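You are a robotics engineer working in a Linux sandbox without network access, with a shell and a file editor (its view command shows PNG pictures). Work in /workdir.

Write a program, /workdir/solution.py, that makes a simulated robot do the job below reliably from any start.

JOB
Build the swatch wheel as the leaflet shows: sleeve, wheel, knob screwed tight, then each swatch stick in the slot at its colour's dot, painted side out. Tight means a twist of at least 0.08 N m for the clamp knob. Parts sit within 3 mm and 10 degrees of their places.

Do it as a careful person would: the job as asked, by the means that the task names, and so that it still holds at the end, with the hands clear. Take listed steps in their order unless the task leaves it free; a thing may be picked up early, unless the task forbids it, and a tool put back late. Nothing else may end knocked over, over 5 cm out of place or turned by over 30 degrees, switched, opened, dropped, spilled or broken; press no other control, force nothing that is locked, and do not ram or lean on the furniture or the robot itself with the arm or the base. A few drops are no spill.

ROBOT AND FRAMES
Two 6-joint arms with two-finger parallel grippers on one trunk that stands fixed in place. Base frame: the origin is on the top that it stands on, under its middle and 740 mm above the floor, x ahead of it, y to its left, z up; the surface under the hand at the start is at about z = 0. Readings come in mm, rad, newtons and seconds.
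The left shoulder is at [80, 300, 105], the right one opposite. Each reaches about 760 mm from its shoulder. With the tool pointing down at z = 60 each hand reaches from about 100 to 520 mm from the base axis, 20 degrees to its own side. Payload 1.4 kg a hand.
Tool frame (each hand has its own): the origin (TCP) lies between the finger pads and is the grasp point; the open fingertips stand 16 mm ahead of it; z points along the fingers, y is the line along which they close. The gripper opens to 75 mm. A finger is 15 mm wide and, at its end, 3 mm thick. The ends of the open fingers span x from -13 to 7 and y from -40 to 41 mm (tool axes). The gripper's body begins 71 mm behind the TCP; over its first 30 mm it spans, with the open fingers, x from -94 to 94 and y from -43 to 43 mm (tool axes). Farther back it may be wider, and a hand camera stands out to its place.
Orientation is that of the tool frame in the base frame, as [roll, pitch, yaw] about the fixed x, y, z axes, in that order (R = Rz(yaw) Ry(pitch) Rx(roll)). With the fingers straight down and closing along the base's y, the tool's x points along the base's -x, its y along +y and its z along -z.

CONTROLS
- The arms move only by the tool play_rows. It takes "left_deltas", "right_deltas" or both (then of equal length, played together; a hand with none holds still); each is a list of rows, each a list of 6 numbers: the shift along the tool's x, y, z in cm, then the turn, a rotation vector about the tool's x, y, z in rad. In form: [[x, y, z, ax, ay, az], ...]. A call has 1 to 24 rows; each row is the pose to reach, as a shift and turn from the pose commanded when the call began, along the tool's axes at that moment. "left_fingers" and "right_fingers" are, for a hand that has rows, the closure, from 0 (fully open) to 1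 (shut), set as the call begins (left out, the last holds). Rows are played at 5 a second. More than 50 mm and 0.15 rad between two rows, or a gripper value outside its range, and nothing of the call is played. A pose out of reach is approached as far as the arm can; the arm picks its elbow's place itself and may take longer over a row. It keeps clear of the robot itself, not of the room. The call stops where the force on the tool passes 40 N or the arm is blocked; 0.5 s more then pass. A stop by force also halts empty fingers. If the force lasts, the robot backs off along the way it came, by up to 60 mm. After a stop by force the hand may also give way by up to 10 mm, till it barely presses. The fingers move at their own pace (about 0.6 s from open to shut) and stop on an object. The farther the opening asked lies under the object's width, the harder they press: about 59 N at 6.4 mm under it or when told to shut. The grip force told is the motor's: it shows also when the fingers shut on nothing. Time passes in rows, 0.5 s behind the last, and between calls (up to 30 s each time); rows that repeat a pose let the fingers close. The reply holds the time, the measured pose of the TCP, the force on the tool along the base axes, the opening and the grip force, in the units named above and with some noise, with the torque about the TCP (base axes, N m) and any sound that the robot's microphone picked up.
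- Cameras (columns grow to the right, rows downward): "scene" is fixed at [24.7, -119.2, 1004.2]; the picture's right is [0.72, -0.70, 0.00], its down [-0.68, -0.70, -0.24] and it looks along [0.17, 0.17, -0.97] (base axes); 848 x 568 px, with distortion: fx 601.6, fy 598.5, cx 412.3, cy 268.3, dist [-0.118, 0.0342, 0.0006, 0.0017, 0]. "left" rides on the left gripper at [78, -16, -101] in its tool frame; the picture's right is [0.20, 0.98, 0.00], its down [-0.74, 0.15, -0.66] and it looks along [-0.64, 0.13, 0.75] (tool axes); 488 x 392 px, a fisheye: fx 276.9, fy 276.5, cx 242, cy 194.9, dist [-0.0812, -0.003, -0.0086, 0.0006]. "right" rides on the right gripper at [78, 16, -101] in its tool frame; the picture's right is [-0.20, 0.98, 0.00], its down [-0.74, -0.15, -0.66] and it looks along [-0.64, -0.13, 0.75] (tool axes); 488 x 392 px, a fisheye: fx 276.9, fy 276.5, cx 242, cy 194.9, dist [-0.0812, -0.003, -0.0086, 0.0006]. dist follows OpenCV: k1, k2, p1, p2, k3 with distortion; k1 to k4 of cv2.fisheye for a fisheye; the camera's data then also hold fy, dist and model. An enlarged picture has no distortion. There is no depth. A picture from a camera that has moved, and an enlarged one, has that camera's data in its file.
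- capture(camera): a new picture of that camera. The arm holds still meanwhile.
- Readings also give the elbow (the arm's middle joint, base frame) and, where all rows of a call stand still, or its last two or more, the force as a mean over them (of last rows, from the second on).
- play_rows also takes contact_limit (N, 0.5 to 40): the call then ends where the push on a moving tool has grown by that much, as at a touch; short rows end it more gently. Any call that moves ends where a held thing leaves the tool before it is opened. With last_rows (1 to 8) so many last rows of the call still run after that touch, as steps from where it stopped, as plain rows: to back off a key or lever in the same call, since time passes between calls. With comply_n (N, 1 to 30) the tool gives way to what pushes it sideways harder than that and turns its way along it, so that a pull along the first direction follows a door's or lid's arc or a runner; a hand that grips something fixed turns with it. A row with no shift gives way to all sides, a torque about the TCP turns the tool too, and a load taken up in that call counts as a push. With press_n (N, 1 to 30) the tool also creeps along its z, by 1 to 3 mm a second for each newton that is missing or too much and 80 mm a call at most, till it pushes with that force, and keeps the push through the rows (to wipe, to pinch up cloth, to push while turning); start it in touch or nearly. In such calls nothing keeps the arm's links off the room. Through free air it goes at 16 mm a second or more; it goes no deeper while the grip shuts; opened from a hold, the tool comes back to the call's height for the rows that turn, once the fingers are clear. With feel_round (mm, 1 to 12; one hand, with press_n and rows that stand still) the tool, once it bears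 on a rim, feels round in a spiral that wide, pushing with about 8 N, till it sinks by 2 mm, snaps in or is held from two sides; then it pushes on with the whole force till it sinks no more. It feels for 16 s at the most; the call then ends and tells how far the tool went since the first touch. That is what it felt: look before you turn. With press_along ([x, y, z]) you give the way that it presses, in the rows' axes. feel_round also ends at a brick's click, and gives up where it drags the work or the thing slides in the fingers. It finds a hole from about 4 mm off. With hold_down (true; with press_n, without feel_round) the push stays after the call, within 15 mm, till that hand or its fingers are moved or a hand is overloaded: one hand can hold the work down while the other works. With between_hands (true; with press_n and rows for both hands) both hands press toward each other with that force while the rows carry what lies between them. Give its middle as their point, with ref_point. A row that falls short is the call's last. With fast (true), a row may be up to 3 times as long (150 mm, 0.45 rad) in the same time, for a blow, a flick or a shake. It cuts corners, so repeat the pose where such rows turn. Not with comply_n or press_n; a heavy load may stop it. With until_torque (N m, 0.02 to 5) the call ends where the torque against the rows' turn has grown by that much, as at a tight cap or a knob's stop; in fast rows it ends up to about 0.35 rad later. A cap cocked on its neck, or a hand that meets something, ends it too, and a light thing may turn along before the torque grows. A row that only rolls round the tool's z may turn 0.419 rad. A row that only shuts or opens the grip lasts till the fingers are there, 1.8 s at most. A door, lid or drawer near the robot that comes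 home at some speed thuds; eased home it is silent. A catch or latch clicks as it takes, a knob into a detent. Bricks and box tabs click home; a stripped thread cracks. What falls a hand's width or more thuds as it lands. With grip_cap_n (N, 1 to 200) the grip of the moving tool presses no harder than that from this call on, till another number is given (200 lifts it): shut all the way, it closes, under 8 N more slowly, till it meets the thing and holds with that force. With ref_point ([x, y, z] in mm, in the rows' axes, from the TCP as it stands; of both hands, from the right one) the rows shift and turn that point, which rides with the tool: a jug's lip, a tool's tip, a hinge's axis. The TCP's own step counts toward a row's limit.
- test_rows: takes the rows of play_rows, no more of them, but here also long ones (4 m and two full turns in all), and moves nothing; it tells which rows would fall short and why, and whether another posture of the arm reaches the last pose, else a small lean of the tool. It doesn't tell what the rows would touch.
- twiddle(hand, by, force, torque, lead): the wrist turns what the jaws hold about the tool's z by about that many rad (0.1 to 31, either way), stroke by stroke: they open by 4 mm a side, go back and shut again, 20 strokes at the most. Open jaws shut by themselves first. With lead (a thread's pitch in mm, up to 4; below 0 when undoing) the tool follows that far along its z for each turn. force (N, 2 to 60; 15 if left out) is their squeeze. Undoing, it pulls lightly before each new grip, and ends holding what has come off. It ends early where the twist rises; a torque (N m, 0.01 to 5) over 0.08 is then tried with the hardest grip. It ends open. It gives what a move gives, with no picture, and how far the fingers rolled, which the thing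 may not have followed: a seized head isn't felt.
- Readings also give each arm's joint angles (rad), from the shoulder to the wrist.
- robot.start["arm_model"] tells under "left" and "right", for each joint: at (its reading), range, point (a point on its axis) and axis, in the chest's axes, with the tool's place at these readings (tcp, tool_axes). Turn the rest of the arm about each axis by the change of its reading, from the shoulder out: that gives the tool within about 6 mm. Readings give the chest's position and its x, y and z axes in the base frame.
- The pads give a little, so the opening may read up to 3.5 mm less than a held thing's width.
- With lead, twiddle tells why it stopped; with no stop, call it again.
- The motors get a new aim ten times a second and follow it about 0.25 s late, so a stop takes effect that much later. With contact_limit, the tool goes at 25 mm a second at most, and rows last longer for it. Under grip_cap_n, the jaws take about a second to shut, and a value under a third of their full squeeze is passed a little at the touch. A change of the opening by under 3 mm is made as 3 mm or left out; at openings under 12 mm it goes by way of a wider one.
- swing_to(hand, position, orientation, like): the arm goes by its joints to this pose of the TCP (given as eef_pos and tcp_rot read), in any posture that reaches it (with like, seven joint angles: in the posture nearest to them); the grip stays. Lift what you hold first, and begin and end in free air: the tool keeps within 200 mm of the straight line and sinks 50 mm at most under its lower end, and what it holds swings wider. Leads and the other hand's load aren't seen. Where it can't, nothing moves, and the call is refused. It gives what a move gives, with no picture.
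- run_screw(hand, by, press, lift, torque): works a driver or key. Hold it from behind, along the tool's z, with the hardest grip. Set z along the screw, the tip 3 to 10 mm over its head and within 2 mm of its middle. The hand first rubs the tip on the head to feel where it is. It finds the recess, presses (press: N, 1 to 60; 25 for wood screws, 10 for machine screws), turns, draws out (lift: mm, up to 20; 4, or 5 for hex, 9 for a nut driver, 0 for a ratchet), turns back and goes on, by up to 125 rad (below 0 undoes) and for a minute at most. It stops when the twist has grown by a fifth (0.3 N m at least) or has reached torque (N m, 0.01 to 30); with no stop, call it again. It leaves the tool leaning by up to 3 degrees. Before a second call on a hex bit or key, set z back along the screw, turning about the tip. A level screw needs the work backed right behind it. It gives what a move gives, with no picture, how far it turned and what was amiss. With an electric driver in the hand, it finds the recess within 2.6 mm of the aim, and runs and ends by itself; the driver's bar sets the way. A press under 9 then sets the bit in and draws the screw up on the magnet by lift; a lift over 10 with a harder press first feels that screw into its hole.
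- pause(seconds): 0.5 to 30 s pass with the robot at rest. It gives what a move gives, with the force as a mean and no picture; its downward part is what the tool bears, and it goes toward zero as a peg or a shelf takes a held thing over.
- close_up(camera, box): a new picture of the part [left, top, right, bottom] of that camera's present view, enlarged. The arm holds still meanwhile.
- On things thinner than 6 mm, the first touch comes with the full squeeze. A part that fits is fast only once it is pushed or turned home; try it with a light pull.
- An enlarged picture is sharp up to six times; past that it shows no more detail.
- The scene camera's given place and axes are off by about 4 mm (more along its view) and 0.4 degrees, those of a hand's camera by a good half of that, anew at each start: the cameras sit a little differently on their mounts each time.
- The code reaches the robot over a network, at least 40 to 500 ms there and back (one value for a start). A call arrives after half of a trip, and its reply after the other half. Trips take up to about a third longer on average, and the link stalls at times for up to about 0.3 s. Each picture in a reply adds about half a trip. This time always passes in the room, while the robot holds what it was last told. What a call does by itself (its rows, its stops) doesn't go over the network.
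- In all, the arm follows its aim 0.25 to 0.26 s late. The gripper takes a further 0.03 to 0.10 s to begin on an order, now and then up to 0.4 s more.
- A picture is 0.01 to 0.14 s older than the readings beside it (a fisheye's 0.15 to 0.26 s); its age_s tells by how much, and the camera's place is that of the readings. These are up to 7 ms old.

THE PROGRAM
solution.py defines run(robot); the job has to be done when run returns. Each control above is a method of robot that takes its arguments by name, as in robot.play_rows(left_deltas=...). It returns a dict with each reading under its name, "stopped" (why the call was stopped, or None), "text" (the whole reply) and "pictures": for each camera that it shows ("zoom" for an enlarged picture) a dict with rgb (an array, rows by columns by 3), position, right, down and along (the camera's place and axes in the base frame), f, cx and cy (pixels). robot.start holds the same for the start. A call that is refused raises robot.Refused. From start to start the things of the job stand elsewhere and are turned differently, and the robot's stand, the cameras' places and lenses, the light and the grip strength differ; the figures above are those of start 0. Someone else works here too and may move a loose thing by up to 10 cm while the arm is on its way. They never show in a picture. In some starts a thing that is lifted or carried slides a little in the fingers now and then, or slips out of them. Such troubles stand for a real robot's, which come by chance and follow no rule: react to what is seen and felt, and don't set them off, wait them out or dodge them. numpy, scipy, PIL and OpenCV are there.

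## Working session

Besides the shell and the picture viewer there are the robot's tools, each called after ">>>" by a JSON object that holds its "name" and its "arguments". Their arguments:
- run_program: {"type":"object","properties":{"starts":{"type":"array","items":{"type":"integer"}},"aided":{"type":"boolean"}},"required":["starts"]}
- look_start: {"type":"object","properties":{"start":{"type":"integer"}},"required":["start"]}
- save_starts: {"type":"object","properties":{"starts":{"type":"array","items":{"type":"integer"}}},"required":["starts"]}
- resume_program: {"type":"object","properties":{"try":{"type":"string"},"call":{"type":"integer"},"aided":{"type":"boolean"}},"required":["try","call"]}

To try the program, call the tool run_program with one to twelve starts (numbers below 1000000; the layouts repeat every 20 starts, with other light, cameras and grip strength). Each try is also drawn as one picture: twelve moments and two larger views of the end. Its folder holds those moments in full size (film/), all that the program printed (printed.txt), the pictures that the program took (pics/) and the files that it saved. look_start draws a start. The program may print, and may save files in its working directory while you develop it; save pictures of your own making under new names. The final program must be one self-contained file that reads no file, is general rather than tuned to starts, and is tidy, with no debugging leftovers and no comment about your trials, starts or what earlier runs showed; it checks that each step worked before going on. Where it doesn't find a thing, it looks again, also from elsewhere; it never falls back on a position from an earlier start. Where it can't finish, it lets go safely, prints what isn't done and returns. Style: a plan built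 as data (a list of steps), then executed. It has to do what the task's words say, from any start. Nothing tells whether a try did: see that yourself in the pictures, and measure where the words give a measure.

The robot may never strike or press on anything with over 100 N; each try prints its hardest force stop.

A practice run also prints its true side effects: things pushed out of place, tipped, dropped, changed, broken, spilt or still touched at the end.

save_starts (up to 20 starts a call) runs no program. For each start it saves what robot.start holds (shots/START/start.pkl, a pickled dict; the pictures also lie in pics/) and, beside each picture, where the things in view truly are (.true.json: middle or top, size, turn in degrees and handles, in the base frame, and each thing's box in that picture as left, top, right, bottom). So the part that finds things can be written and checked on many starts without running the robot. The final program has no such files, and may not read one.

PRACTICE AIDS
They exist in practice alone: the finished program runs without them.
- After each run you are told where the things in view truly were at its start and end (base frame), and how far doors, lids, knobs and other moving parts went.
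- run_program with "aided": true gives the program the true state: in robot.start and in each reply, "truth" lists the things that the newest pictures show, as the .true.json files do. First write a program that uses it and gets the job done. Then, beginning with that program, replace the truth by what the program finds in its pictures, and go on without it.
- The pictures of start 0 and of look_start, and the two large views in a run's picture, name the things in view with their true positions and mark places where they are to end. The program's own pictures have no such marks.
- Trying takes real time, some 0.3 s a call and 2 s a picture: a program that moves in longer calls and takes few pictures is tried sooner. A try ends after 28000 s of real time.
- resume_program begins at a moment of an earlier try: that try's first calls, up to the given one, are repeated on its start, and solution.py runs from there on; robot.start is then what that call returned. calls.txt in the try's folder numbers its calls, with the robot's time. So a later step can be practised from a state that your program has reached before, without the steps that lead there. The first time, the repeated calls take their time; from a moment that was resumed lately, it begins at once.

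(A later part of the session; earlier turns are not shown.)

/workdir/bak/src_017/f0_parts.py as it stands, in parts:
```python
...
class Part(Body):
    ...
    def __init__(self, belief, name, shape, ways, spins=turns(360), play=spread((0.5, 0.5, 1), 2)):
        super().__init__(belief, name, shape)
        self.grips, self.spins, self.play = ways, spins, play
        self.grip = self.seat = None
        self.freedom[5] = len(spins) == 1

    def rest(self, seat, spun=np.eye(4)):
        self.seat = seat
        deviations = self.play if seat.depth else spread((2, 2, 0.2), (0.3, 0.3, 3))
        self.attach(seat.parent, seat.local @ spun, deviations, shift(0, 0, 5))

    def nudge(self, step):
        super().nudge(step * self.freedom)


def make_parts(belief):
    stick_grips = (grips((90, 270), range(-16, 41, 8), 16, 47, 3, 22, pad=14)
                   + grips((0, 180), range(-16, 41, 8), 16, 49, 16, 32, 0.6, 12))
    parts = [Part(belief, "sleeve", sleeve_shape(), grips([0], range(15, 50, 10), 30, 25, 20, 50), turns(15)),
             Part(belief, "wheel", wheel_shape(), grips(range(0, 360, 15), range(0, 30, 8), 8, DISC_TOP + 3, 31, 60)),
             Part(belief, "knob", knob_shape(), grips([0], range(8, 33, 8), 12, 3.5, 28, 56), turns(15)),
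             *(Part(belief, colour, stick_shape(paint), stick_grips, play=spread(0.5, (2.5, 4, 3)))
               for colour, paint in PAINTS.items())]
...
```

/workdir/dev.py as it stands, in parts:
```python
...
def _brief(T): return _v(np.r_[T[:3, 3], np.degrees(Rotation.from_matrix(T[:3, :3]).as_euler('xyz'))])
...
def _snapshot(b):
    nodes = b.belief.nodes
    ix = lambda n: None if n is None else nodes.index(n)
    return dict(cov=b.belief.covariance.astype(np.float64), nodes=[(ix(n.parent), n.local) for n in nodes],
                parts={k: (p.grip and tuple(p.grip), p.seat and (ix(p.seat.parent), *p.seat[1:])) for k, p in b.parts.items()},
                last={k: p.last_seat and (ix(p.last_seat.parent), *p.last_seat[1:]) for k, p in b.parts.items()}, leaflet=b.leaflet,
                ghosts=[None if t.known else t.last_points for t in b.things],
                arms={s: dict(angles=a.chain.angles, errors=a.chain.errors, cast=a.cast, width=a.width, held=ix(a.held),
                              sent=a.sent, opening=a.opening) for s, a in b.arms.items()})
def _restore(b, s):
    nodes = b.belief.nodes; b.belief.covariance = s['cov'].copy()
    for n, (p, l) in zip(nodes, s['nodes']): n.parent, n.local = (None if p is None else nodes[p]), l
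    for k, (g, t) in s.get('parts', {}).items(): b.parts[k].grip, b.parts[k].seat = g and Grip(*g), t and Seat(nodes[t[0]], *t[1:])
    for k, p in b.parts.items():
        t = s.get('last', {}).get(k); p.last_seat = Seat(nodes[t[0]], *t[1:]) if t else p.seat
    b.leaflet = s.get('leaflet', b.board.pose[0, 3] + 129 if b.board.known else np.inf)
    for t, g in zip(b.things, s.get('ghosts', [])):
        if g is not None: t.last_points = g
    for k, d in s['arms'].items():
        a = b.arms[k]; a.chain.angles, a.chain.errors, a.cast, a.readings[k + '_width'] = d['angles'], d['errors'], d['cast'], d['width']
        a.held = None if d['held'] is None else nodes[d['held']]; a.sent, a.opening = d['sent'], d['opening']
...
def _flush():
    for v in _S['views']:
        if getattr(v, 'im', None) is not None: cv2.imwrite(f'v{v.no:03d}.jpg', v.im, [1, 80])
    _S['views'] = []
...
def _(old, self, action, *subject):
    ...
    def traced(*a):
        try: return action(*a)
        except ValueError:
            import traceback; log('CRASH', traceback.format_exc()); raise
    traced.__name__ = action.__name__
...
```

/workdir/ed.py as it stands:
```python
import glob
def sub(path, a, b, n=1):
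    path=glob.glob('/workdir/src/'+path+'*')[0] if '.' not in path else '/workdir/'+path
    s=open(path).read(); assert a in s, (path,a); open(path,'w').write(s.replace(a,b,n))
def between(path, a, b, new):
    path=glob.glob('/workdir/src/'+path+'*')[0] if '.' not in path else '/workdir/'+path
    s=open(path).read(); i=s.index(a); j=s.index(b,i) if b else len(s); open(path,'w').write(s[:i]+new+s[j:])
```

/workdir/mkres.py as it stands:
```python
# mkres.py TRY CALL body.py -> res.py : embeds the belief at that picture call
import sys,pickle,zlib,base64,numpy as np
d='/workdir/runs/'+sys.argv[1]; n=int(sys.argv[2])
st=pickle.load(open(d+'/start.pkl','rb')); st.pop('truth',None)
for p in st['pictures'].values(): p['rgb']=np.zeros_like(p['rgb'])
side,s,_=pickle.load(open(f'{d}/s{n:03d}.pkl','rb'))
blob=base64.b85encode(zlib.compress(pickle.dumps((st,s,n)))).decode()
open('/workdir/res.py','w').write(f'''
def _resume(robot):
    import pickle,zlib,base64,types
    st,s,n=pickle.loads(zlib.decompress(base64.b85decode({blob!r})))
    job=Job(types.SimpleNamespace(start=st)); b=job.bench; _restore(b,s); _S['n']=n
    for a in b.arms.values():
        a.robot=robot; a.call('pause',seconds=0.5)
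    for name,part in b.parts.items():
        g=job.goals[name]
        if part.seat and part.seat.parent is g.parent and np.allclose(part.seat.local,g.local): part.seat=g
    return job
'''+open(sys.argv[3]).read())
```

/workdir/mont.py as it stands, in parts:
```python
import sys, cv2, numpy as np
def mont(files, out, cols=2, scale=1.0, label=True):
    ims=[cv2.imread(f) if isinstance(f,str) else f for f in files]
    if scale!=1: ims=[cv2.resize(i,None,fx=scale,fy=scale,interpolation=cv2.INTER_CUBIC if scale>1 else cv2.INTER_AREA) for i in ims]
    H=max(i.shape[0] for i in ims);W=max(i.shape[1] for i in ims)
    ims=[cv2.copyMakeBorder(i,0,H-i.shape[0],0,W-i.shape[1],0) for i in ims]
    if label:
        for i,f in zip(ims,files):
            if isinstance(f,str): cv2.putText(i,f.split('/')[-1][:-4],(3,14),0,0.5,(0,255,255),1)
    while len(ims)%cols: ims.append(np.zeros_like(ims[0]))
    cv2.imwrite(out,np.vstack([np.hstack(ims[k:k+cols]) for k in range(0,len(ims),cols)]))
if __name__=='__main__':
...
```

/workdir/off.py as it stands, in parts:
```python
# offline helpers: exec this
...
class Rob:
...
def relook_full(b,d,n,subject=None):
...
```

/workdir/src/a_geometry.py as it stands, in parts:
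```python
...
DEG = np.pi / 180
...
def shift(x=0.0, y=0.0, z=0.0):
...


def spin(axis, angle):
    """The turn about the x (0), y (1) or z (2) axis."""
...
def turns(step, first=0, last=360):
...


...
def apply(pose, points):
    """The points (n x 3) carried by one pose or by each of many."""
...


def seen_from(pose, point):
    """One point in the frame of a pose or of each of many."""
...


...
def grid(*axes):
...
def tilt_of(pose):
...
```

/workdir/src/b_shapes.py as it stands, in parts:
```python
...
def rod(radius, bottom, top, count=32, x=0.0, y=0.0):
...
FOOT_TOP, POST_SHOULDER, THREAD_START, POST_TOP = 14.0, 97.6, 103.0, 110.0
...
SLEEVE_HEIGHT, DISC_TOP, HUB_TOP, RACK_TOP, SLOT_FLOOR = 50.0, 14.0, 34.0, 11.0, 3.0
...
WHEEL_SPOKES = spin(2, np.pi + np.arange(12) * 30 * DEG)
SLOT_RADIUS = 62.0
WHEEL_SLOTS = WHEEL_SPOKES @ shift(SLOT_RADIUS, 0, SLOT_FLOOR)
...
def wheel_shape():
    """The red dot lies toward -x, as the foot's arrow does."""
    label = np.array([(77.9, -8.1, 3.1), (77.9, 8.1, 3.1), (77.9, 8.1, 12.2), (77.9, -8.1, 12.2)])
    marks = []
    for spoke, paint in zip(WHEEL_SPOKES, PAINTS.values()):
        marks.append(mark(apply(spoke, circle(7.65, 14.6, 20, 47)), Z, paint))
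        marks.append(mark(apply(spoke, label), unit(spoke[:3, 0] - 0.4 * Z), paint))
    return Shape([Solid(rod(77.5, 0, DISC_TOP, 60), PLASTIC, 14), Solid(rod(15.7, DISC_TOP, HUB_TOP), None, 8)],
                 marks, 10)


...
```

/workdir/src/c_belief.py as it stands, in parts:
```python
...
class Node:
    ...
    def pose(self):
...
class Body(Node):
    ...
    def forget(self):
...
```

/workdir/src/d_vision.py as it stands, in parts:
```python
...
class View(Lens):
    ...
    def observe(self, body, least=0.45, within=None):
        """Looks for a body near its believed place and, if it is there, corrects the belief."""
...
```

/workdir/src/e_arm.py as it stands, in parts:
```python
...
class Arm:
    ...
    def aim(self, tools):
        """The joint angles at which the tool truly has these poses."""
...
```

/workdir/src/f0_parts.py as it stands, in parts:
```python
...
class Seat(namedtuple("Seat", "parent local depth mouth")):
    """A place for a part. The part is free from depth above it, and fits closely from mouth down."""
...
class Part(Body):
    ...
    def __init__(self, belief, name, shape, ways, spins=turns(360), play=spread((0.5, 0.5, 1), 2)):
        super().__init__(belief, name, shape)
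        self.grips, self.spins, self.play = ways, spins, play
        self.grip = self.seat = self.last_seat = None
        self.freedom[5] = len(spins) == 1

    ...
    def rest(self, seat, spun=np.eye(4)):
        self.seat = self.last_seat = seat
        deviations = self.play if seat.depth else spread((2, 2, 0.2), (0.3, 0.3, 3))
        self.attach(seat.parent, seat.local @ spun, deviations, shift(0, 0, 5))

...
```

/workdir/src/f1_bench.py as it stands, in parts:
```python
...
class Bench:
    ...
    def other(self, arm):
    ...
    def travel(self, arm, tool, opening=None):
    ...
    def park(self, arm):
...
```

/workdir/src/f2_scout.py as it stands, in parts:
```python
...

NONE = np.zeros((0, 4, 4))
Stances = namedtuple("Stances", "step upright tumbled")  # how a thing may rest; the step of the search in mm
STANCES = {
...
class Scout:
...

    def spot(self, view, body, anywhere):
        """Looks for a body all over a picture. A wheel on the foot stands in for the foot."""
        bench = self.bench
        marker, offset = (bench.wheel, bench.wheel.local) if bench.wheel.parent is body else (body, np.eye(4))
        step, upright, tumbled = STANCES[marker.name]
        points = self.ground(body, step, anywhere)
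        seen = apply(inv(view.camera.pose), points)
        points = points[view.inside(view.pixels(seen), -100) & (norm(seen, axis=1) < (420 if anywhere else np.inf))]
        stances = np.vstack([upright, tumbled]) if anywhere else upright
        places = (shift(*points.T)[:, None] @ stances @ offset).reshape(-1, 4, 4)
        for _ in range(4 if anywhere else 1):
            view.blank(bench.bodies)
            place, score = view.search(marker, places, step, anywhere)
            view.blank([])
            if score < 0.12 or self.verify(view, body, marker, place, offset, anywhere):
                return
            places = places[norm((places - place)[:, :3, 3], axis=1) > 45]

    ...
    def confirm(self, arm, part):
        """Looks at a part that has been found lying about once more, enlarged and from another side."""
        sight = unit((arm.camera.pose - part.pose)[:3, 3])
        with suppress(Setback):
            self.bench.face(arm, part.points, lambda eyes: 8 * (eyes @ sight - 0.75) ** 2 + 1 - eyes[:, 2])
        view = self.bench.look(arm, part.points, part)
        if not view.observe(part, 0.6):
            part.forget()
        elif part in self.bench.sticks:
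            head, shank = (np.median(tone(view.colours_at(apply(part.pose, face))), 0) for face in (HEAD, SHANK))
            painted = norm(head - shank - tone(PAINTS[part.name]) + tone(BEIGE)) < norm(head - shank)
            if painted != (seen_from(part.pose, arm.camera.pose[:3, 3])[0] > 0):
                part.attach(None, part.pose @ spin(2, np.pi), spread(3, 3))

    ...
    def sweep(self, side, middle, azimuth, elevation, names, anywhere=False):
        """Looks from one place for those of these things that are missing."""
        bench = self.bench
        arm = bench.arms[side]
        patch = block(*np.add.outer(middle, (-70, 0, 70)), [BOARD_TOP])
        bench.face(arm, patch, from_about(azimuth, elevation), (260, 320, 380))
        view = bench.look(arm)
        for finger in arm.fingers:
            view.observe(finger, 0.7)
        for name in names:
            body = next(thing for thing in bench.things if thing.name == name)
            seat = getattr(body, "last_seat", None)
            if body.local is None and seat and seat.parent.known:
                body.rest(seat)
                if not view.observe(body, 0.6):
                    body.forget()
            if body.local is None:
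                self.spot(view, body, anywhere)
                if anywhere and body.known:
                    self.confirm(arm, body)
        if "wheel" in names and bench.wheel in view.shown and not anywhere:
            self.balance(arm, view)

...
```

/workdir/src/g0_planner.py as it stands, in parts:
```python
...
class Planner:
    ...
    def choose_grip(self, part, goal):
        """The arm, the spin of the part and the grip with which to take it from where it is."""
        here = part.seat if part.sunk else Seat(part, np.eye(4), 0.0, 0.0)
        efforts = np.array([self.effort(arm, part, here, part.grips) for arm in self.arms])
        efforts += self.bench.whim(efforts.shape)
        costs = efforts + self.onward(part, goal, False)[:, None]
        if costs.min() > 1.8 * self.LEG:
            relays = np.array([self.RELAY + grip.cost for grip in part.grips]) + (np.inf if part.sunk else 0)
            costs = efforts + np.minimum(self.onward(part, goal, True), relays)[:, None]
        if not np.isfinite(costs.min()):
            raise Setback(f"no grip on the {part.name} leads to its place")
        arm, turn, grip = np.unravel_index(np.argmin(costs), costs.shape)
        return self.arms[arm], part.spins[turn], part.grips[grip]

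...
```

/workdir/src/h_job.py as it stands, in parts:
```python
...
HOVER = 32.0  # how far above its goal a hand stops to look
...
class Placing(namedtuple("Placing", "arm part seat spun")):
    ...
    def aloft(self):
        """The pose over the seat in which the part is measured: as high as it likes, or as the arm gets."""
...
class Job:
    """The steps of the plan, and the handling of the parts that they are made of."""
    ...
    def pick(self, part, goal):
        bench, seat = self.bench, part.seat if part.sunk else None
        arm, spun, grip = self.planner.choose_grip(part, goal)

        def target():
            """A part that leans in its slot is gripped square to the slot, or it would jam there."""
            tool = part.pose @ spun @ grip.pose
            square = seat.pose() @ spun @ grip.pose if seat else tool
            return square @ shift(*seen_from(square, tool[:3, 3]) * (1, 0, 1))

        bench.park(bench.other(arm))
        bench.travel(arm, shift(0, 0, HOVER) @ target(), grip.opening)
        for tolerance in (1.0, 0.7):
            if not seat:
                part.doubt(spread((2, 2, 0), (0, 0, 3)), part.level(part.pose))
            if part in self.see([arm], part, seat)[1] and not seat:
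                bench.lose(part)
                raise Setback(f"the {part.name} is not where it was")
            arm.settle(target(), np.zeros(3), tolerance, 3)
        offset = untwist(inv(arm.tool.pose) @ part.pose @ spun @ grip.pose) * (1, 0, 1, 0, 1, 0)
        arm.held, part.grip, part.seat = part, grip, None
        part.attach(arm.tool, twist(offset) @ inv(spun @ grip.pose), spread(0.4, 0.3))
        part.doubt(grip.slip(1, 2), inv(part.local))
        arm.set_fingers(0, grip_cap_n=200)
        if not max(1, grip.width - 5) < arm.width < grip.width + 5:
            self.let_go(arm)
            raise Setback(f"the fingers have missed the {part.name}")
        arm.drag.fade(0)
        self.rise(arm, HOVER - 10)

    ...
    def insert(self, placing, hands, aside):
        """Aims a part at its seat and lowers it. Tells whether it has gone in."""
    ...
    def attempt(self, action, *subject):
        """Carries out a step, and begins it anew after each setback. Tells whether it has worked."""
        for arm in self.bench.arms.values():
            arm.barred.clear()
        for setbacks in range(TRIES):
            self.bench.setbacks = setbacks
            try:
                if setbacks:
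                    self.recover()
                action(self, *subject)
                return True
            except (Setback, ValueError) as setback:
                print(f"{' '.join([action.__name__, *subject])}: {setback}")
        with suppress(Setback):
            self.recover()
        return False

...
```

>>> {"name": "run_program", "arguments": {"starts": [100,101,102,103,104,105,106,107], "aided": true}}

```text
start 100: the program ran to its end; ended at 152 s after 88 calls; force stops 0; side effects: none; picture: runs/023_start100/film.png
truly, at the start (base frame, mm): spacer sleeve middle [328.0, -103.0, 33.0], turned 95.0 degrees; slotted wheel middle [390.0, 219.0, 25.0], turned -2.0 degrees; orange swatch stick middle [227.0, -160.0, 45.0], turned -90.0 degrees; yellow swatch stick middle [227.0, 288.0, 45.0], turned -90.0 degrees; green swatch stick middle [227.0, -228.0, 45.0], turned -90.0 degrees; teal swatch stick middle [227.0, 220.0, 45.0], turned -90.0 degrees; blue swatch stick middle [227.0, -92.0, 45.0], turned -90.0 degrees; purple swatch stick middle [227.0, -262.0, 45.0], turned -90.0 degrees; pink swatch stick middle [227.0, 322.0, 45.0], turned -90.0 degrees; brown swatch stick middle [227.0, -194.0, 45.0], turned -90.0 degrees; black swatch stick middle [227.0, 254.0, 45.0], turned -90.0 degrees; white swatch stick middle [227.0, -126.0, 45.0], turned -90.0 degrees; clamp knob middle [327.0, -239.0, 17.0], turned 43.0 degrees; green parts board middle [330.0, 30.0, 10.0], turned -90.0 degrees; swatch wheel foot middle [295.0, 30.0, 63.0], turned -90.0 degrees; swatch wheel leaflet middle [595.0, -12.0, 133.0], turned -87.0 degrees
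truly, at the end (base frame, mm): spacer sleeve middle [295.0, 30.0, 47.0], turned 62.0 degrees; slotted wheel middle [295.0, 30.0, 89.0], turned -90.0 degrees; red swatch stick middle [227.0, 152.0, 45.0], turned -90.0 degrees; orange swatch stick middle [227.0, -160.0, 45.0], turned -90.0 degrees; yellow swatch stick middle [227.0, 288.0, 45.0], turned -90.0 degrees; green swatch stick middle [227.0, -228.0, 45.0], turned -90.0 degrees; teal swatch stick middle [227.0, 220.0, 45.0], turned -90.0 degrees; blue swatch stick middle [227.0, -92.0, 45.0], turned -90.0 degrees; purple swatch stick middle [227.0, -262.0, 45.0], turned -90.0 degrees; pink swatch stick middle [227.0, 322.0, 45.0], turned -90.0 degrees; brown swatch stick middle [227.0, -194.0, 45.0], turned -90.0 degrees; black swatch stick middle [227.0, 254.0, 45.0], turned -90.0 degrees; white swatch stick middle [227.0, -126.0, 45.0], turned -90.0 degrees; grey swatch stick middle [227.0, 186.0, 45.0], turned -90.0 degrees; clamp knob middle [327.0, -239.0, 17.0], turned 43.0 degrees; swatch wheel foot middle [295.0, 30.0, 63.0], turned -90.0 degrees
fit wheel: a held thing has left the tool
The swatch wheel is built.

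start 101: the program ran to its end; ended at 203 s after 111 calls; force stops 0; side effects: none; picture: runs/023_start101/film.png
truly, at the start (base frame, mm): spacer sleeve middle [423.0, -146.0, 33.0], turned -19.0 degrees; slotted wheel middle [349.0, 250.0, 25.0], turned 141.0 degrees; red swatch stick middle [227.0, 152.0, 45.0], turned -90.0 degrees; orange swatch stick middle [227.0, -160.0, 45.0], turned -90.0 degrees; yellow swatch stick middle [227.0, 288.0, 45.0], turned -90.0 degrees; green swatch stick middle [227.0, -228.0, 45.0], turned -90.0 degrees; teal swatch stick middle [227.0, 220.0, 45.0], turned -90.0 degrees; blue swatch stick middle [227.0, -92.0, 45.0], turned -90.0 degrees; purple swatch stick middle [227.0, -262.0, 45.0], turned -90.0 degrees; pink swatch stick middle [227.0, 322.0, 45.0], turned -90.0 degrees; brown swatch stick middle [227.0, -194.0, 45.0], turned -90.0 degrees; black swatch stick middle [227.0, 254.0, 45.0], turned -90.0 degrees; white swatch stick middle [227.0, -126.0, 45.0], turned -90.0 degrees; grey swatch stick middle [227.0, 186.0, 45.0], turned -90.0 degrees; clamp knob middle [342.0, -209.0, 17.0], turned 142.0 degrees; green parts board middle [330.0, 30.0, 10.0], turned -90.0 degrees
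truly, at the end (base frame, mm): spacer sleeve middle [295.0, 30.0, 47.0], turned 26.0 degrees; slotted wheel middle [295.0, 30.0, 89.0], turned -90.0 degrees; red swatch stick middle [227.0, 152.0, 45.0], turned -90.0 degrees; orange swatch stick middle [227.0, -160.0, 45.0], turned -90.0 degrees; yellow swatch stick middle [227.0, 288.0, 45.0], turned -90.0 degrees; green swatch stick middle [227.0, -228.0, 45.0], turned -90.0 degrees; teal swatch stick middle [227.0, 220.0, 45.0], turned -90.0 degrees; blue swatch stick middle [227.0, -92.0, 45.0], turned -90.0 degrees; purple swatch stick middle [227.0, -262.0, 45.0], turned -90.0 degrees; pink swatch stick middle [227.0, 322.0, 45.0], turned -90.0 degrees; brown swatch stick middle [227.0, -194.0, 45.0], turned -90.0 degrees; black swatch stick middle [227.0, 254.0, 45.0], turned -90.0 degrees; white swatch stick middle [227.0, -126.0, 45.0], turned -90.0 degrees; grey swatch stick middle [227.0, 186.0, 45.0], turned -90.0 degrees; clamp knob middle [342.0, -209.0, 17.0], turned 142.0 degrees; swatch wheel foot middle [295.0, 30.0, 63.0], turned -90.0 degrees
fit wheel: a held thing has left the tool
fit wheel: the wheel is not where it was
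The swatch wheel is built.

start 102: the program ran to its end; ended at 550 s after 208 calls; force stops 0; side effects: none; picture: runs/023_start102/film.png
truly, at the start (base frame, mm): spacer sleeve middle [410.0, -119.0, 33.0], turned 124.0 degrees; slotted wheel middle [365.0, 235.0, 25.0], turned -70.0 degrees; orange swatch stick middle [227.0, -160.0, 45.0], turned -90.0 degrees; yellow swatch stick middle [227.0, 288.0, 45.0], turned -90.0 degrees; green swatch stick middle [227.0, -228.0, 45.0], turned -90.0 degrees; teal swatch stick middle [227.0, 220.0, 45.0], turned -90.0 degrees; blue swatch stick middle [227.0, -92.0, 45.0], turned -90.0 degrees; purple swatch stick middle [227.0, -262.0, 45.0], turned -90.0 degrees; pink swatch stick middle [227.0, 322.0, 45.0], turned -90.0 degrees; brown swatch stick middle [227.0, -194.0, 45.0], turned -90.0 degrees; black swatch stick middle [227.0, 254.0, 45.0], turned -90.0 degrees; white swatch stick middle [227.0, -126.0, 45.0], turned -90.0 degrees; grey swatch stick middle [227.0, 186.0, 45.0], turned -90.0 degrees; clamp knob middle [345.0, -246.0, 17.0], turned -97.0 degrees; swatch wheel leaflet middle [607.0, 88.0, 133.0], turned -86.0 degrees; green parts board middle [330.0, 30.0, 10.0], turned -90.0 degrees
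truly, at the end (base frame, mm): spacer sleeve middle [295.0, 30.0, 47.0], turned 127.0 degrees; slotted wheel middle [295.0, 30.0, 89.0], turned -90.0 degrees; red swatch stick middle [227.0, 152.0, 45.0], turned -90.0 degrees; orange swatch stick middle [227.0, -160.0, 45.0], turned -90.0 degrees; yellow swatch stick middle [227.0, 288.0, 45.0], turned -90.0 degrees; green swatch stick middle [227.0, -228.0, 45.0], turned -90.0 degrees; teal swatch stick middle [227.0, 220.0, 45.0], turned -90.0 degrees; blue swatch stick middle [227.0, -92.0, 45.0], turned -90.0 degrees; purple swatch stick middle [227.0, -262.0, 45.0], turned -90.0 degrees; pink swatch stick middle [227.0, 322.0, 45.0], turned -90.0 degrees; brown swatch stick middle [227.0, -194.0, 45.0], turned -90.0 degrees; black swatch stick middle [227.0, 254.0, 45.0], turned -90.0 degrees; white swatch stick middle [227.0, -126.0, 45.0], turned -90.0 degrees; grey swatch stick middle [227.0, 186.0, 45.0], turned -90.0 degrees; clamp knob middle [345.0, -246.0, 17.0], turned -97.0 degrees; swatch wheel foot middle [295.0, 30.0, 63.0], turned -90.0 degrees
fit wheel: a held thing has left the tool
fit wheel: the wheel is not to be seen
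fit wheel: the wheel is not to be seen
fit wheel: the wheel is not to be seen
fit wheel: the wheel is not to be seen
fit wheel: the wheel is not to be seen
fit wheel: the wheel is not to be seen
fit wheel: the wheel is not to be seen
Not done: wheel.

start 103: the program ran to its end; ended at 504 s after 229 calls; force stops 0; side effects: none; picture: runs/023_start103/film.png
truly, at the start (base frame, mm): spacer sleeve middle [426.0, -167.0, 33.0], turned 111.0 degrees; slotted wheel middle [365.0, 235.0, 25.0], turned -70.0 degrees; red swatch stick middle [227.0, 152.0, 45.0], turned -90.0 degrees; orange swatch stick middle [227.0, -160.0, 45.0], turned -90.0 degrees; yellow swatch stick middle [227.0, 288.0, 45.0], turned -90.0 degrees; green swatch stick middle [227.0, -228.0, 45.0], turned -90.0 degrees; teal swatch stick middle [227.0, 220.0, 45.0], turned -90.0 degrees; blue swatch stick middle [227.0, -92.0, 45.0], turned -90.0 degrees; purple swatch stick middle [227.0, -262.0, 45.0], turned -90.0 degrees; pink swatch stick middle [227.0, 322.0, 45.0], turned -90.0 degrees; brown swatch stick middle [227.0, -194.0, 45.0], turned -90.0 degrees; black swatch stick middle [227.0, 254.0, 45.0], turned -90.0 degrees; white swatch stick middle [227.0, -126.0, 45.0], turned -90.0 degrees; grey swatch stick middle [227.0, 186.0, 45.0], turned -90.0 degrees; clamp knob middle [357.0, -244.0, 17.0], turned 61.0 degrees; green parts board middle [330.0, 30.0, 10.0], turned -90.0 degrees
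truly, at the end (base frame, mm): spacer sleeve middle [295.0, 30.0, 47.0], turned 134.0 degrees; slotted wheel middle [295.0, 30.0, 89.0], turned -90.0 degrees; red swatch stick middle [227.0, 152.0, 45.0], turned -90.0 degrees; orange swatch stick middle [227.0, -160.0, 45.0], turned -90.0 degrees; yellow swatch stick middle [227.0, 288.0, 45.0], turned -90.0 degrees; green swatch stick middle [227.0, -228.0, 45.0], turned -90.0 degrees; teal swatch stick middle [227.0, 220.0, 45.0], turned -90.0 degrees; blue swatch stick middle [227.0, -92.0, 45.0], turned -90.0 degrees; purple swatch stick middle [227.0, -262.0, 45.0], turned -90.0 degrees; pink swatch stick middle [227.0, 322.0, 45.0], turned -90.0 degrees; brown swatch stick middle [227.0, -194.0, 45.0], turned -90.0 degrees; black swatch stick middle [227.0, 254.0, 45.0], turned -90.0 degrees; white swatch stick middle [227.0, -126.0, 45.0], turned -90.0 degrees; grey swatch stick middle [227.0, 186.0, 45.0], turned -90.0 degrees; clamp knob middle [357.0, -244.0, 17.0], turned 61.0 degrees; swatch wheel foot middle [295.0, 30.0, 63.0], turned -90.0 degrees
survey: a rack is not where it should be
fit wheel: a held thing has left the tool
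fit wheel: the wheel is not to be seen
fit wheel: the wheel is not to be seen
fit wheel: the wheel is not to be seen
fit wheel: the wheel is not to be seen
fit wheel: the wheel is not to be seen
fit wheel: the wheel is not to be seen
fit wheel: the wheel is not to be seen
Not done: wheel.

start 104: the program ran to its end; ended at 167 s after 94 calls; force stops 0; side effects: none; picture: runs/023_start104/film.png
truly, at the start (base frame, mm): spacer sleeve middle [381.0, -112.0, 33.0], turned -77.0 degrees; slotted wheel middle [353.0, 234.0, 25.0], turned -44.0 degrees; red swatch stick middle [227.0, 152.0, 45.0], turned -90.0 degrees; orange swatch stick middle [227.0, -160.0, 45.0], turned -90.0 degrees; yellow swatch stick middle [227.0, 288.0, 45.0], turned -90.0 degrees; green swatch stick middle [227.0, -228.0, 45.0], turned -90.0 degrees; teal swatch stick middle [227.0, 220.0, 45.0], turned -90.0 degrees; blue swatch stick middle [227.0, -92.0, 45.0], turned -90.0 degrees; purple swatch stick middle [227.0, -262.0, 45.0], turned -90.0 degrees; pink swatch stick middle [227.0, 322.0, 45.0], turned -90.0 degrees; brown swatch stick middle [227.0, -194.0, 45.0], turned -90.0 degrees; black swatch stick middle [227.0, 254.0, 45.0], turned -90.0 degrees; white swatch stick middle [227.0, -126.0, 45.0], turned -90.0 degrees; grey swatch stick middle [227.0, 186.0, 45.0], turned -90.0 degrees; clamp knob middle [337.0, -215.0, 17.0], turned 99.0 degrees; swatch wheel leaflet middle [587.0, 69.0, 133.0], turned -87.0 degrees
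truly, at the end (base frame, mm): spacer sleeve middle [295.0, 31.0, 47.0], turned -90.0 degrees; slotted wheel middle [295.0, 30.0, 89.0], turned -90.0 degrees; red swatch stick middle [227.0, 152.0, 45.0], turned -90.0 degrees; orange swatch stick middle [227.0, -160.0, 45.0], turned -90.0 degrees; yellow swatch stick middle [227.0, 288.0, 45.0], turned -90.0 degrees; green swatch stick middle [227.0, -228.0, 45.0], turned -90.0 degrees; teal swatch stick middle [227.0, 220.0, 45.0], turned -90.0 degrees; blue swatch stick middle [227.0, -92.0, 45.0], turned -90.0 degrees; purple swatch stick middle [227.0, -262.0, 45.0], turned -90.0 degrees; pink swatch stick middle [227.0, 322.0, 45.0], turned -90.0 degrees; brown swatch stick middle [227.0, -194.0, 45.0], turned -90.0 degrees; black swatch stick middle [227.0, 254.0, 45.0], turned -90.0 degrees; white swatch stick middle [227.0, -126.0, 45.0], turned -90.0 degrees; grey swatch stick middle [227.0, 186.0, 45.0], turned -90.0 degrees; clamp knob middle [337.0, -215.0, 17.0], turned 99.0 degrees; swatch wheel foot middle [295.0, 30.0, 63.0], turned -90.0 degrees
fit wheel: a held thing has left the tool
The swatch wheel is built.

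start 105: the program ran to its end; ended at 159 s after 95 calls; force stops 0; side effects: none; picture: runs/023_start105/film.png
truly, at the start (base frame, mm): spacer sleeve middle [387.0, -165.0, 33.0], turned -94.0 degrees; slotted wheel middle [357.0, 208.0, 25.0], turned -20.0 degrees; red swatch stick middle [227.0, 152.0, 45.0], turned -90.0 degrees; orange swatch stick middle [227.0, -160.0, 45.0], turned -90.0 degrees; yellow swatch stick middle [227.0, 288.0, 45.0], turned -90.0 degrees; green swatch stick middle [227.0, -228.0, 45.0], turned -90.0 degrees; teal swatch stick middle [227.0, 220.0, 45.0], turned -90.0 degrees; blue swatch stick middle [227.0, -92.0, 45.0], turned -90.0 degrees; purple swatch stick middle [227.0, -262.0, 45.0], turned -90.0 degrees; pink swatch stick middle [227.0, 322.0, 45.0], turned -90.0 degrees; brown swatch stick middle [227.0, -194.0, 45.0], turned -90.0 degrees; black swatch stick middle [227.0, 254.0, 45.0], turned -90.0 degrees; white swatch stick middle [227.0, -126.0, 45.0], turned -90.0 degrees; grey swatch stick middle [227.0, 186.0, 45.0], turned -90.0 degrees; clamp knob middle [322.0, -215.0, 17.0], turned -174.0 degrees; swatch wheel leaflet middle [600.0, 96.0, 133.0], turned -92.0 degrees
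truly, at the end (base frame, mm): spacer sleeve middle [295.0, 30.0, 47.0], turned -107.0 degrees; slotted wheel middle [295.0, 30.0, 89.0], turned -90.0 degrees; red swatch stick middle [227.0, 152.0, 45.0], turned -90.0 degrees; orange swatch stick middle [227.0, -160.0, 45.0], turned -90.0 degrees; yellow swatch stick middle [227.0, 288.0, 45.0], turned -90.0 degrees; green swatch stick middle [227.0, -228.0, 45.0], turned -90.0 degrees; teal swatch stick middle [227.0, 220.0, 45.0], turned -90.0 degrees; blue swatch stick middle [227.0, -92.0, 45.0], turned -90.0 degrees; purple swatch stick middle [227.0, -262.0, 45.0], turned -90.0 degrees; pink swatch stick middle [227.0, 322.0, 45.0], turned -90.0 degrees; brown swatch stick middle [227.0, -194.0, 45.0], turned -90.0 degrees; black swatch stick middle [227.0, 254.0, 45.0], turned -90.0 degrees; white swatch stick middle [227.0, -126.0, 45.0], turned -90.0 degrees; grey swatch stick middle [227.0, 186.0, 45.0], turned -90.0 degrees; clamp knob middle [322.0, -215.0, 17.0], turned -174.0 degrees; swatch wheel foot middle [295.0, 30.0, 63.0], turned -90.0 degrees
fit wheel: a held thing has left the tool
The swatch wheel is built.

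start 106: the program ran to its end; ended at 580 s after 216 calls; force stops 0; side effects: none; picture: runs/023_start106/film.png
truly, at the start (base frame, mm): spacer sleeve middle [385.0, -152.0, 33.0], turned 178.0 degrees; slotted wheel middle [375.0, 255.0, 25.0], turned 7.0 degrees; red swatch stick middle [227.0, 152.0, 45.0], turned -90.0 degrees; orange swatch stick middle [227.0, -160.0, 45.0], turned -90.0 degrees; yellow swatch stick middle [227.0, 288.0, 45.0], turned -90.0 degrees; green swatch stick middle [227.0, -228.0, 45.0], turned -90.0 degrees; teal swatch stick middle [227.0, 220.0, 45.0], turned -90.0 degrees; purple swatch stick middle [227.0, -262.0, 45.0], turned -90.0 degrees; pink swatch stick middle [227.0, 322.0, 45.0], turned -90.0 degrees; brown swatch stick middle [227.0, -194.0, 45.0], turned -90.0 degrees; black swatch stick middle [227.0, 254.0, 45.0], turned -90.0 degrees; white swatch stick middle [227.0, -126.0, 45.0], turned -90.0 degrees; grey swatch stick middle [227.0, 186.0, 45.0], turned -90.0 degrees; clamp knob middle [360.0, -205.0, 17.0], turned -90.0 degrees; green parts board middle [330.0, 30.0, 10.0], turned -90.0 degrees; swatch wheel foot middle [295.0, 30.0, 63.0], turned -90.0 degrees
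truly, at the end (base frame, mm): spacer sleeve middle [295.0, 31.0, 47.0], turned 164.0 degrees; slotted wheel middle [321.0, 64.0, 83.0], turned -60.0 degrees; red swatch stick middle [227.0, 152.0, 45.0], turned -90.0 degrees; orange swatch stick middle [227.0, -160.0, 45.0], turned -90.0 degrees; yellow swatch stick middle [227.0, 288.0, 45.0], turned -90.0 degrees; green swatch stick middle [227.0, -228.0, 45.0], turned -90.0 degrees; teal swatch stick middle [227.0, 220.0, 45.0], turned -90.0 degrees; blue swatch stick middle [227.0, -92.0, 45.0], turned -90.0 degrees; purple swatch stick middle [227.0, -262.0, 45.0], turned -90.0 degrees; pink swatch stick middle [227.0, 322.0, 45.0], turned -90.0 degrees; brown swatch stick middle [227.0, -194.0, 45.0], turned -90.0 degrees; black swatch stick middle [227.0, 254.0, 45.0], turned -90.0 degrees; white swatch stick middle [227.0, -126.0, 45.0], turned -90.0 degrees; grey swatch stick middle [227.0, 186.0, 45.0], turned -90.0 degrees; clamp knob middle [360.0, -205.0, 17.0], turned -90.0 degrees; swatch wheel foot middle [295.0, 30.0, 63.0], turned -90.0 degrees
fit wheel: a held thing has left the tool
fit wheel: the wheel is not to be seen
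fit wheel: the wheel is not to be seen
fit wheel: the wheel is not to be seen
fit wheel: the wheel is not to be seen
fit wheel: the wheel is not to be seen
fit wheel: the wheel is not to be seen
fit wheel: the wheel is not to be seen
Not done: wheel.

start 107: the program ran to its end; ended at 565 s after 210 calls; force stops 0; side effects: none; picture: runs/023_start107/film.png
truly, at the start (base frame, mm): spacer sleeve middle [425.0, -112.0, 33.0], turned 130.0 degrees; slotted wheel middle [365.0, 235.0, 25.0], turned -70.0 degrees; red swatch stick middle [227.0, 152.0, 45.0], turned -90.0 degrees; orange swatch stick middle [227.0, -160.0, 45.0], turned -90.0 degrees; yellow swatch stick middle [227.0, 288.0, 45.0], turned -90.0 degrees; green swatch stick middle [227.0, -228.0, 45.0], turned -90.0 degrees; teal swatch stick middle [227.0, 220.0, 45.0], turned -90.0 degrees; blue swatch stick middle [227.0, -92.0, 45.0], turned -90.0 degrees; purple swatch stick middle [227.0, -262.0, 45.0], turned -90.0 degrees; pink swatch stick middle [227.0, 322.0, 45.0], turned -90.0 degrees; brown swatch stick middle [227.0, -194.0, 45.0], turned -90.0 degrees; black swatch stick middle [227.0, 254.0, 45.0], turned -90.0 degrees; white swatch stick middle [227.0, -126.0, 45.0], turned -90.0 degrees; grey swatch stick middle [227.0, 186.0, 45.0], turned -90.0 degrees; clamp knob middle [360.0, -205.0, 17.0], turned -90.0 degrees; green parts board middle [330.0, 30.0, 10.0], turned -90.0 degrees
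truly, at the end (base frame, mm): slotted wheel middle [291.0, 93.0, 75.0], turned -85.0 degrees; red swatch stick middle [227.0, 152.0, 45.0], turned -90.0 degrees; orange swatch stick middle [227.0, -160.0, 45.0], turned -90.0 degrees; yellow swatch stick middle [227.0, 288.0, 45.0], turned -90.0 degrees; green swatch stick middle [227.0, -228.0, 45.0], turned -90.0 degrees; teal swatch stick middle [227.0, 220.0, 45.0], turned -90.0 degrees; blue swatch stick middle [227.0, -92.0, 45.0], turned -90.0 degrees; purple swatch stick middle [227.0, -262.0, 45.0], turned -90.0 degrees; pink swatch stick middle [227.0, 322.0, 45.0], turned -90.0 degrees; brown swatch stick middle [227.0, -194.0, 45.0], turned -90.0 degrees; black swatch stick middle [227.0, 254.0, 45.0], turned -90.0 degrees; white swatch stick middle [227.0, -126.0, 45.0], turned -90.0 degrees; grey swatch stick middle [227.0, 186.0, 45.0], turned -90.0 degrees; clamp knob middle [360.0, -205.0, 17.0], turned -90.0 degrees; swatch wheel foot middle [295.0, 30.0, 63.0], turned -90.0 degrees; green parts board middle [330.0, 30.0, 10.0], turned -90.0 degrees
fit wheel: a held thing has left the tool
fit wheel: the wheel is not to be seen
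fit wheel: the wheel is not to be seen
fit wheel: the wheel is not to be seen
fit wheel: the wheel is not to be seen
fit wheel: the wheel is not to be seen
fit wheel: the wheel is not to be seen
fit wheel: the wheel is not to be seen
Not done: wheel.
```

```bash
cd /workdir; for s in 100 101 102 103 104 105 106 107; do echo "$s $(grep -h 'DROP' runs/023_start$s/log.txt | cut -c1-90 | tr '\n' ' ') $(grep -o 'wheel:[^ ]*' runs/023_start$s/log.txt | tail -1) $(grep -m1 'MOVED wheel' runs/023_start$s/log.txt)"; done; n6=$(awk '/DROP wheel/{f=1} f&&/PIC/{print $1}' runs/023_start106/log.txt | head -3); n7=$(awk '/DROP wheel/{f=1} f&&/PIC/{print $1}' runs/023_start107/log.txt | head -3); echo $n6 / $n7; python3 mont.py tmp/a.jpg 3 0.6 $(for n in $n6; do printf "runs/023_start106/v%03d.jpg " $n; done) $(for n in $n7; do printf "runs/023_start107/v%03d.jpg " $n; done)
```

```text
100   0 DROPS {'wheel': 0.5199436026651598}  52 DROP wheel [329.4 171.9 116.5 4.3 0.3 57.5]  wheel:[295,30,89]/-90/0 
101   0 DROPS {'wheel': 0.6228524543883893}  60 DROP wheel [348.8 116.6 161.7 0.7 5.4 -44.0]  wheel:[295,30,89]/-90/0  71 MOVED wheel [344.0 113.0 32.0] [326.0 162.0 25.0] -138.0 0
102   0 DROPS {'wheel': 0.893185054079768}  48 DROP wheel [297.7 26.8 166.9 -0.3 0.1 -0.3]  wheel:[295,30,89]/-90/0 
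103   0 DROPS {'wheel': 0.9582232884289104}  69 DROP wheel [288.0 29.1 166.1 -0.6 0.3 -1.0]  wheel:[295,30,89]/-90/0 
104   0 DROPS {'wheel': 0.4358689111682515}  57 DROP wheel [352.9 166.5 124.5 0.3 -0.2 30.7]  wheel:[295,30,89]/-90/0 
105   0 DROPS {'wheel': 0.5260798978372621}  58 DROP wheel [337.7 126.3 140.4 0.5 0.4 37.3]  wheel:[295,30,89]/-90/0 
106   0 DROPS {'wheel': 0.8496736078343988}  56 DROP wheel [317.0 66.1 178.6 0.5 -0.1 15.7]  wheel:[321,64,83]/-60/58 
107   0 DROPS {'wheel': 0.7862112889730322}  50 DROP wheel [310.2 92.5 170.4 -0.5 0.3 3.3]  wheel:[291,93,75]/-85/48 
64 66 69 / 58 60 63
```

View /workdir/tmp/a.jpg

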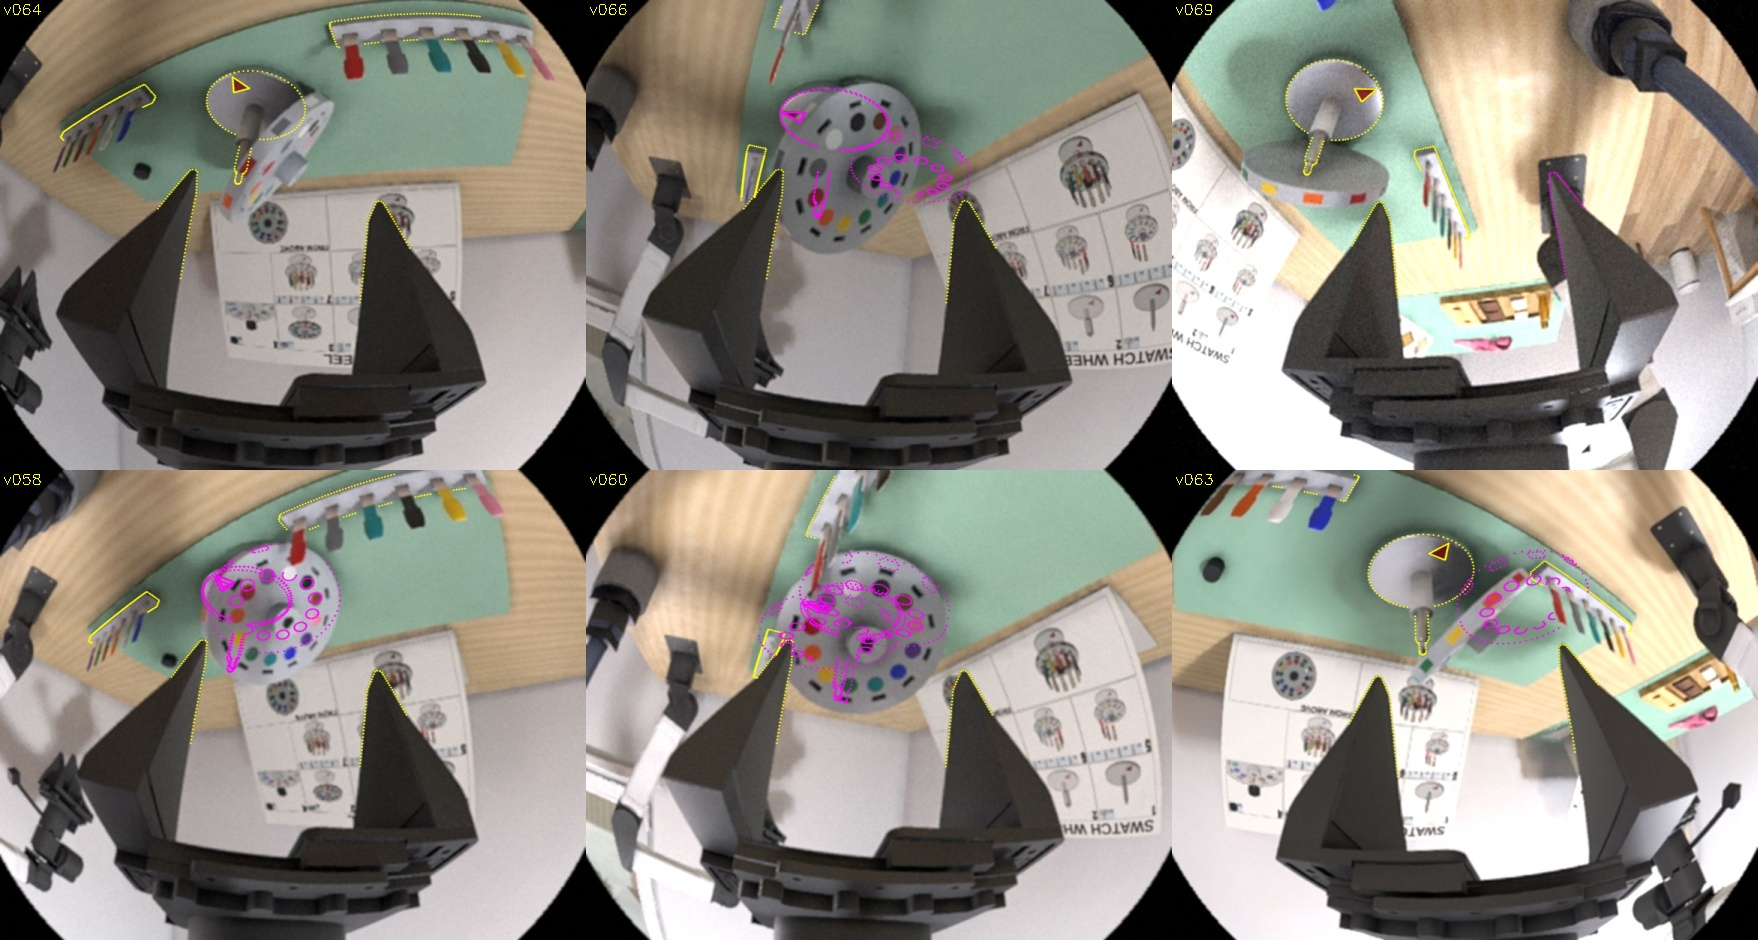

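```bash
cd /workdir && cat > tmp/e5.py <<'E'
import sys; sys.path.insert(0,'/workdir')
from ed import *
between('f0', "        self.grip = self.seat = self.last_seat = None", "        deviations = self.play", '''        self.grip = self.seat = None
        self.haunts = []  # the seat that it has last been in, and the one that it is bound for
        self.freedom[5] = len(spins) == 1

    @property
    def sunk(self):
        """How far the part has to rise to be free of any seat."""
        places = [(seat, seen_from(seat.pose(), self.pose[:3, 3])) for seat in self.haunts
                  if seat.depth and seat.parent.known]
        return max([0.0] + [seat.depth - place[2] for seat, place in places if norm(place[:2]) < 10])

    @property
    def up(self):
        """The direction from which a hand comes: along the part's axis, unless it lies on its side."""
        return self.pose[:3, 2] if self.pose[2, 2] > 0.25 else Z

    def rest(self, seat, spun=np.eye(4)):
        self.seat, self.haunts = seat, [seat]
''')
sub('h_', '''        bench.park(bench.other(arm))
        bench.travel(arm, placing.aloft())
        part.last_seat = seat
''', '''        part.haunts[1:] = [seat]
        bench.park(bench.other(arm))
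        bench.travel(arm, placing.aloft())
''')
sub('h_', "bench.travel(arm, shift(0, 0, HOVER) @ target(), grip.opening)", "bench.travel(arm, shift(*HOVER * part.up) @ target(), grip.opening)")
sub('h_', "except (Setback, ValueError) as setback:", "except Exception as setback:")
sub('dev.py', "        except ValueError:\n", "        except Setback: raise\n        except Exception:\n")
sub('g0', "here = part.seat if part.sunk else Seat(part, np.eye(4), 0.0, 0.0)", "here = part.seat if part.seat and part.sunk else Seat(part, np.eye(4), 0.0, 0.0)")
sub('f2', "+ 1 - eyes[:, 2])", "+ 1 - eyes @ part.up)")
between('f2', '''            seat = getattr(body, "last_seat", None)''', "            if body.local is None:\n                self.spot", '''            if body.local is None and anywhere:
                self.recall(view, body)
''')
sub('f2', "    def spot(self", '''    def recall(self, view, part):
        """Looks for a part in the seat that it has come from, and in the one that it was bound for."""
        haunts = part.haunts
        for seat in haunts:
            if seat.parent.known:
                part.rest(seat)
                if view.observe(part, 0.6):
                    return
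        part.forget()
        part.haunts = haunts

    def spot(self''')
sub('f2', '''NONE = np.zeros((0, 4, 4))
''', '''def propped():
    """The poses, on the foot, of a wheel that leans on the post or has stuck on it."""
    heading, tilt, aside = grid(np.arange(0, 360, 10) * DEG, np.arange(15, 76, 7) * DEG, (-24, -12, 0, 12, 24))
    slope = np.minimum(POST_TOP / np.sin(tilt), 2 * WHEEL_RADIUS)
    leaning = spin(2, heading) @ shift(5, aside, slope * np.sin(tilt)) @ spin(1, tilt) @ shift(slope - WHEEL_RADIUS)
    stuck = shift(0, 0, np.arange(POST_TOP, FOOT_TOP + SLEEVE_HEIGHT, -6))
    return (np.vstack([leaning, stuck])[:, None] @ turns(10)).reshape(-1, 4, 4)


NONE = np.zeros((0, 4, 4))
''')
sub('f2', '''@ stances @ offset).reshape(-1, 4, 4)
''', '''@ stances @ offset).reshape(-1, 4, 4)
        if anywhere and body is bench.wheel and bench.foot.known:
            places = np.vstack([places, bench.foot.pose @ propped()])
''')
sub('b_', "SLOT_RADIUS = 62.0", "WHEEL_RADIUS, SLOT_RADIUS = 77.5, 62.0")
sub('b_', "rod(77.5, 0, DISC_TOP, 60)", "rod(WHEEL_RADIUS, 0, DISC_TOP, 60)")
sub('dev.py', "last={k: p.last_seat and (ix(p.last_seat.parent), *p.last_seat[1:]) for k, p in b.parts.items()}", "haunts={k: [(ix(t.parent), *t[1:]) for t in p.haunts] for k, p in b.parts.items()}")
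sub('dev.py', "t = s.get('last', {}).get(k); p.last_seat = Seat(nodes[t[0]], *t[1:]) if t else p.seat", "ts = s['haunts'][k] if 'haunts' in s else [t for t in [s.get('last', {}).get(k)] if t]; p.haunts = [Seat(nodes[t[0]], *t[1:]) for t in ts]")
sub('mkres.py', "part.seat=g", "part.seat=g; part.haunts=[g]")
E
python3 tmp/e5.py; grep -n last_seat src/* ; cat >> tmp/srch.py <<'E'
E
cat > tmp/srch2.py <<'E'
exec(open('/workdir/off.py').read())
d='/workdir/runs/'+sys.argv[1]; job=Job(Rob(d)); b=job.bench
name=sys.argv[2]
for n in map(int,sys.argv[3:]):
    a,v,p=relook_full(b,d,n); part=b.parts[name]; part.forget(); t=time.time()
    job.scout.spot(v,part,True); print(n, _brief(part.pose) if part.known else None, round(time.time()-t,1))
    if part.known:
        print('   mid',apply(part.pose,part.shape.centre[None])[0].round(), 'tilt', round(tilt_of(part.pose)/DEG))
        try:
            arm,sp,g=job.planner.choose_grip(part,job.goals[name]); T=part.pose@sp@g.pose; print('   grip',arm.side,np.degrees(arm.aim(T)).round(),g.cost)
        except Setback as e: print('   ',e)
_flush()
E
python3 tmp/srch2.py 023_start106 wheel 64 66 69; grep search tmp/log.txt | grep -v " 120 " | cut -c1-100; python3 tmp/srch2.py 023_start107 wheel 58 60 63;  grep search tmp/log.txt | grep -v " 120 " | cut -c1-100
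```

```text
64 None 8.7
66 None 6.8
69 [308.5 55.3 75.8 56.8 -17.4 155.4] 1.5
   mid [317.  67.  85.] tilt 58
   grip left [-20.  26.  79.  88.  32. -77.] 0.1024
 64       search wheel 134388 score 0.23 [362.9 44.9 53.0 25.0 26.9 36.4] 1.8s
 64       search wheel 125676 score 0.23 [319.5 34.7 77.1 35.1 57.7 70.1] 1.7s
 64       search wheel 114048 score 0.21 [354.8 -2.4 53.0 -0.1 36.1 -9.7] 1.7s
 64       search wheel 109980 score 0.17 [304.5 -29.0 60.4 24.9 36.2 -51.4] 1.7s
 66       search wheel 154800 score 0.23 [333.9 -18.8 60.4 17.6 39.9 -3.3] 1.5s
 66       search wheel 144972 score 0.21 [318.5 40.3 77.1 -45.9 51.1 -62.6] 1.4s
 66       search wheel 132768 score 0.18 [286.4 -1.1 72.5 14.8 55.6 -81.8] 1.2s
 66       search wheel 125424 score 0.17 [362.8 19.9 53.0 13.9 33.6 -5.5] 1.4s
 69       search wheel 150840 score 0.30 [313.6 58.6 72.4 55.5 -16.7 151.5] 1.2s
58 None 6.7
60 [310.0 82.1 65.5 -47.5 0.4 4.5] 2.0
   mid [309.  95.  77.] tilt 47
   grip left [-16. -16. 137.  11.  40. -19.] 0.1024
63 None 8.1
 58       search wheel 132912 score 0.24 [374.4 19.3 60.4 9.1 42.3 -6.9] 1.5s
 58       search wheel 122256 score 0.20 [349.0 68.1 66.9 11.7 49.1 35.0] 1.5s
 58       search wheel 113292 score 0.21 [312.6 -42.3 53.3 29.0 22.3 -14.6] 1.2s
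 58       search wheel 105012 score 0.20 [357.8 -26.2 53.2 19.8 30.6 -34.9] 1.4s
 60       search wheel 150948 score 0.28 [309.9 83.0 66.9 -49.6 -7.5 23.2] 1.5s
 63       search wheel 150552 score 0.29 [300.3 63.7 72.6 -14.9 55.8 71.7] 1.5s
 63       search wheel 136728 score 0.24 [344.3 71.8 66.9 -30.8 41.7 37.6] 1.5s
 63       search wheel 130356 score 0.21 [382.8 42.0 53.0 14.0 33.7 53.8] 1.6s
 63       search wheel 125100 score 0.19 [332.6 23.5 80.9 65.7 37.6 24.3] 1.7s
```

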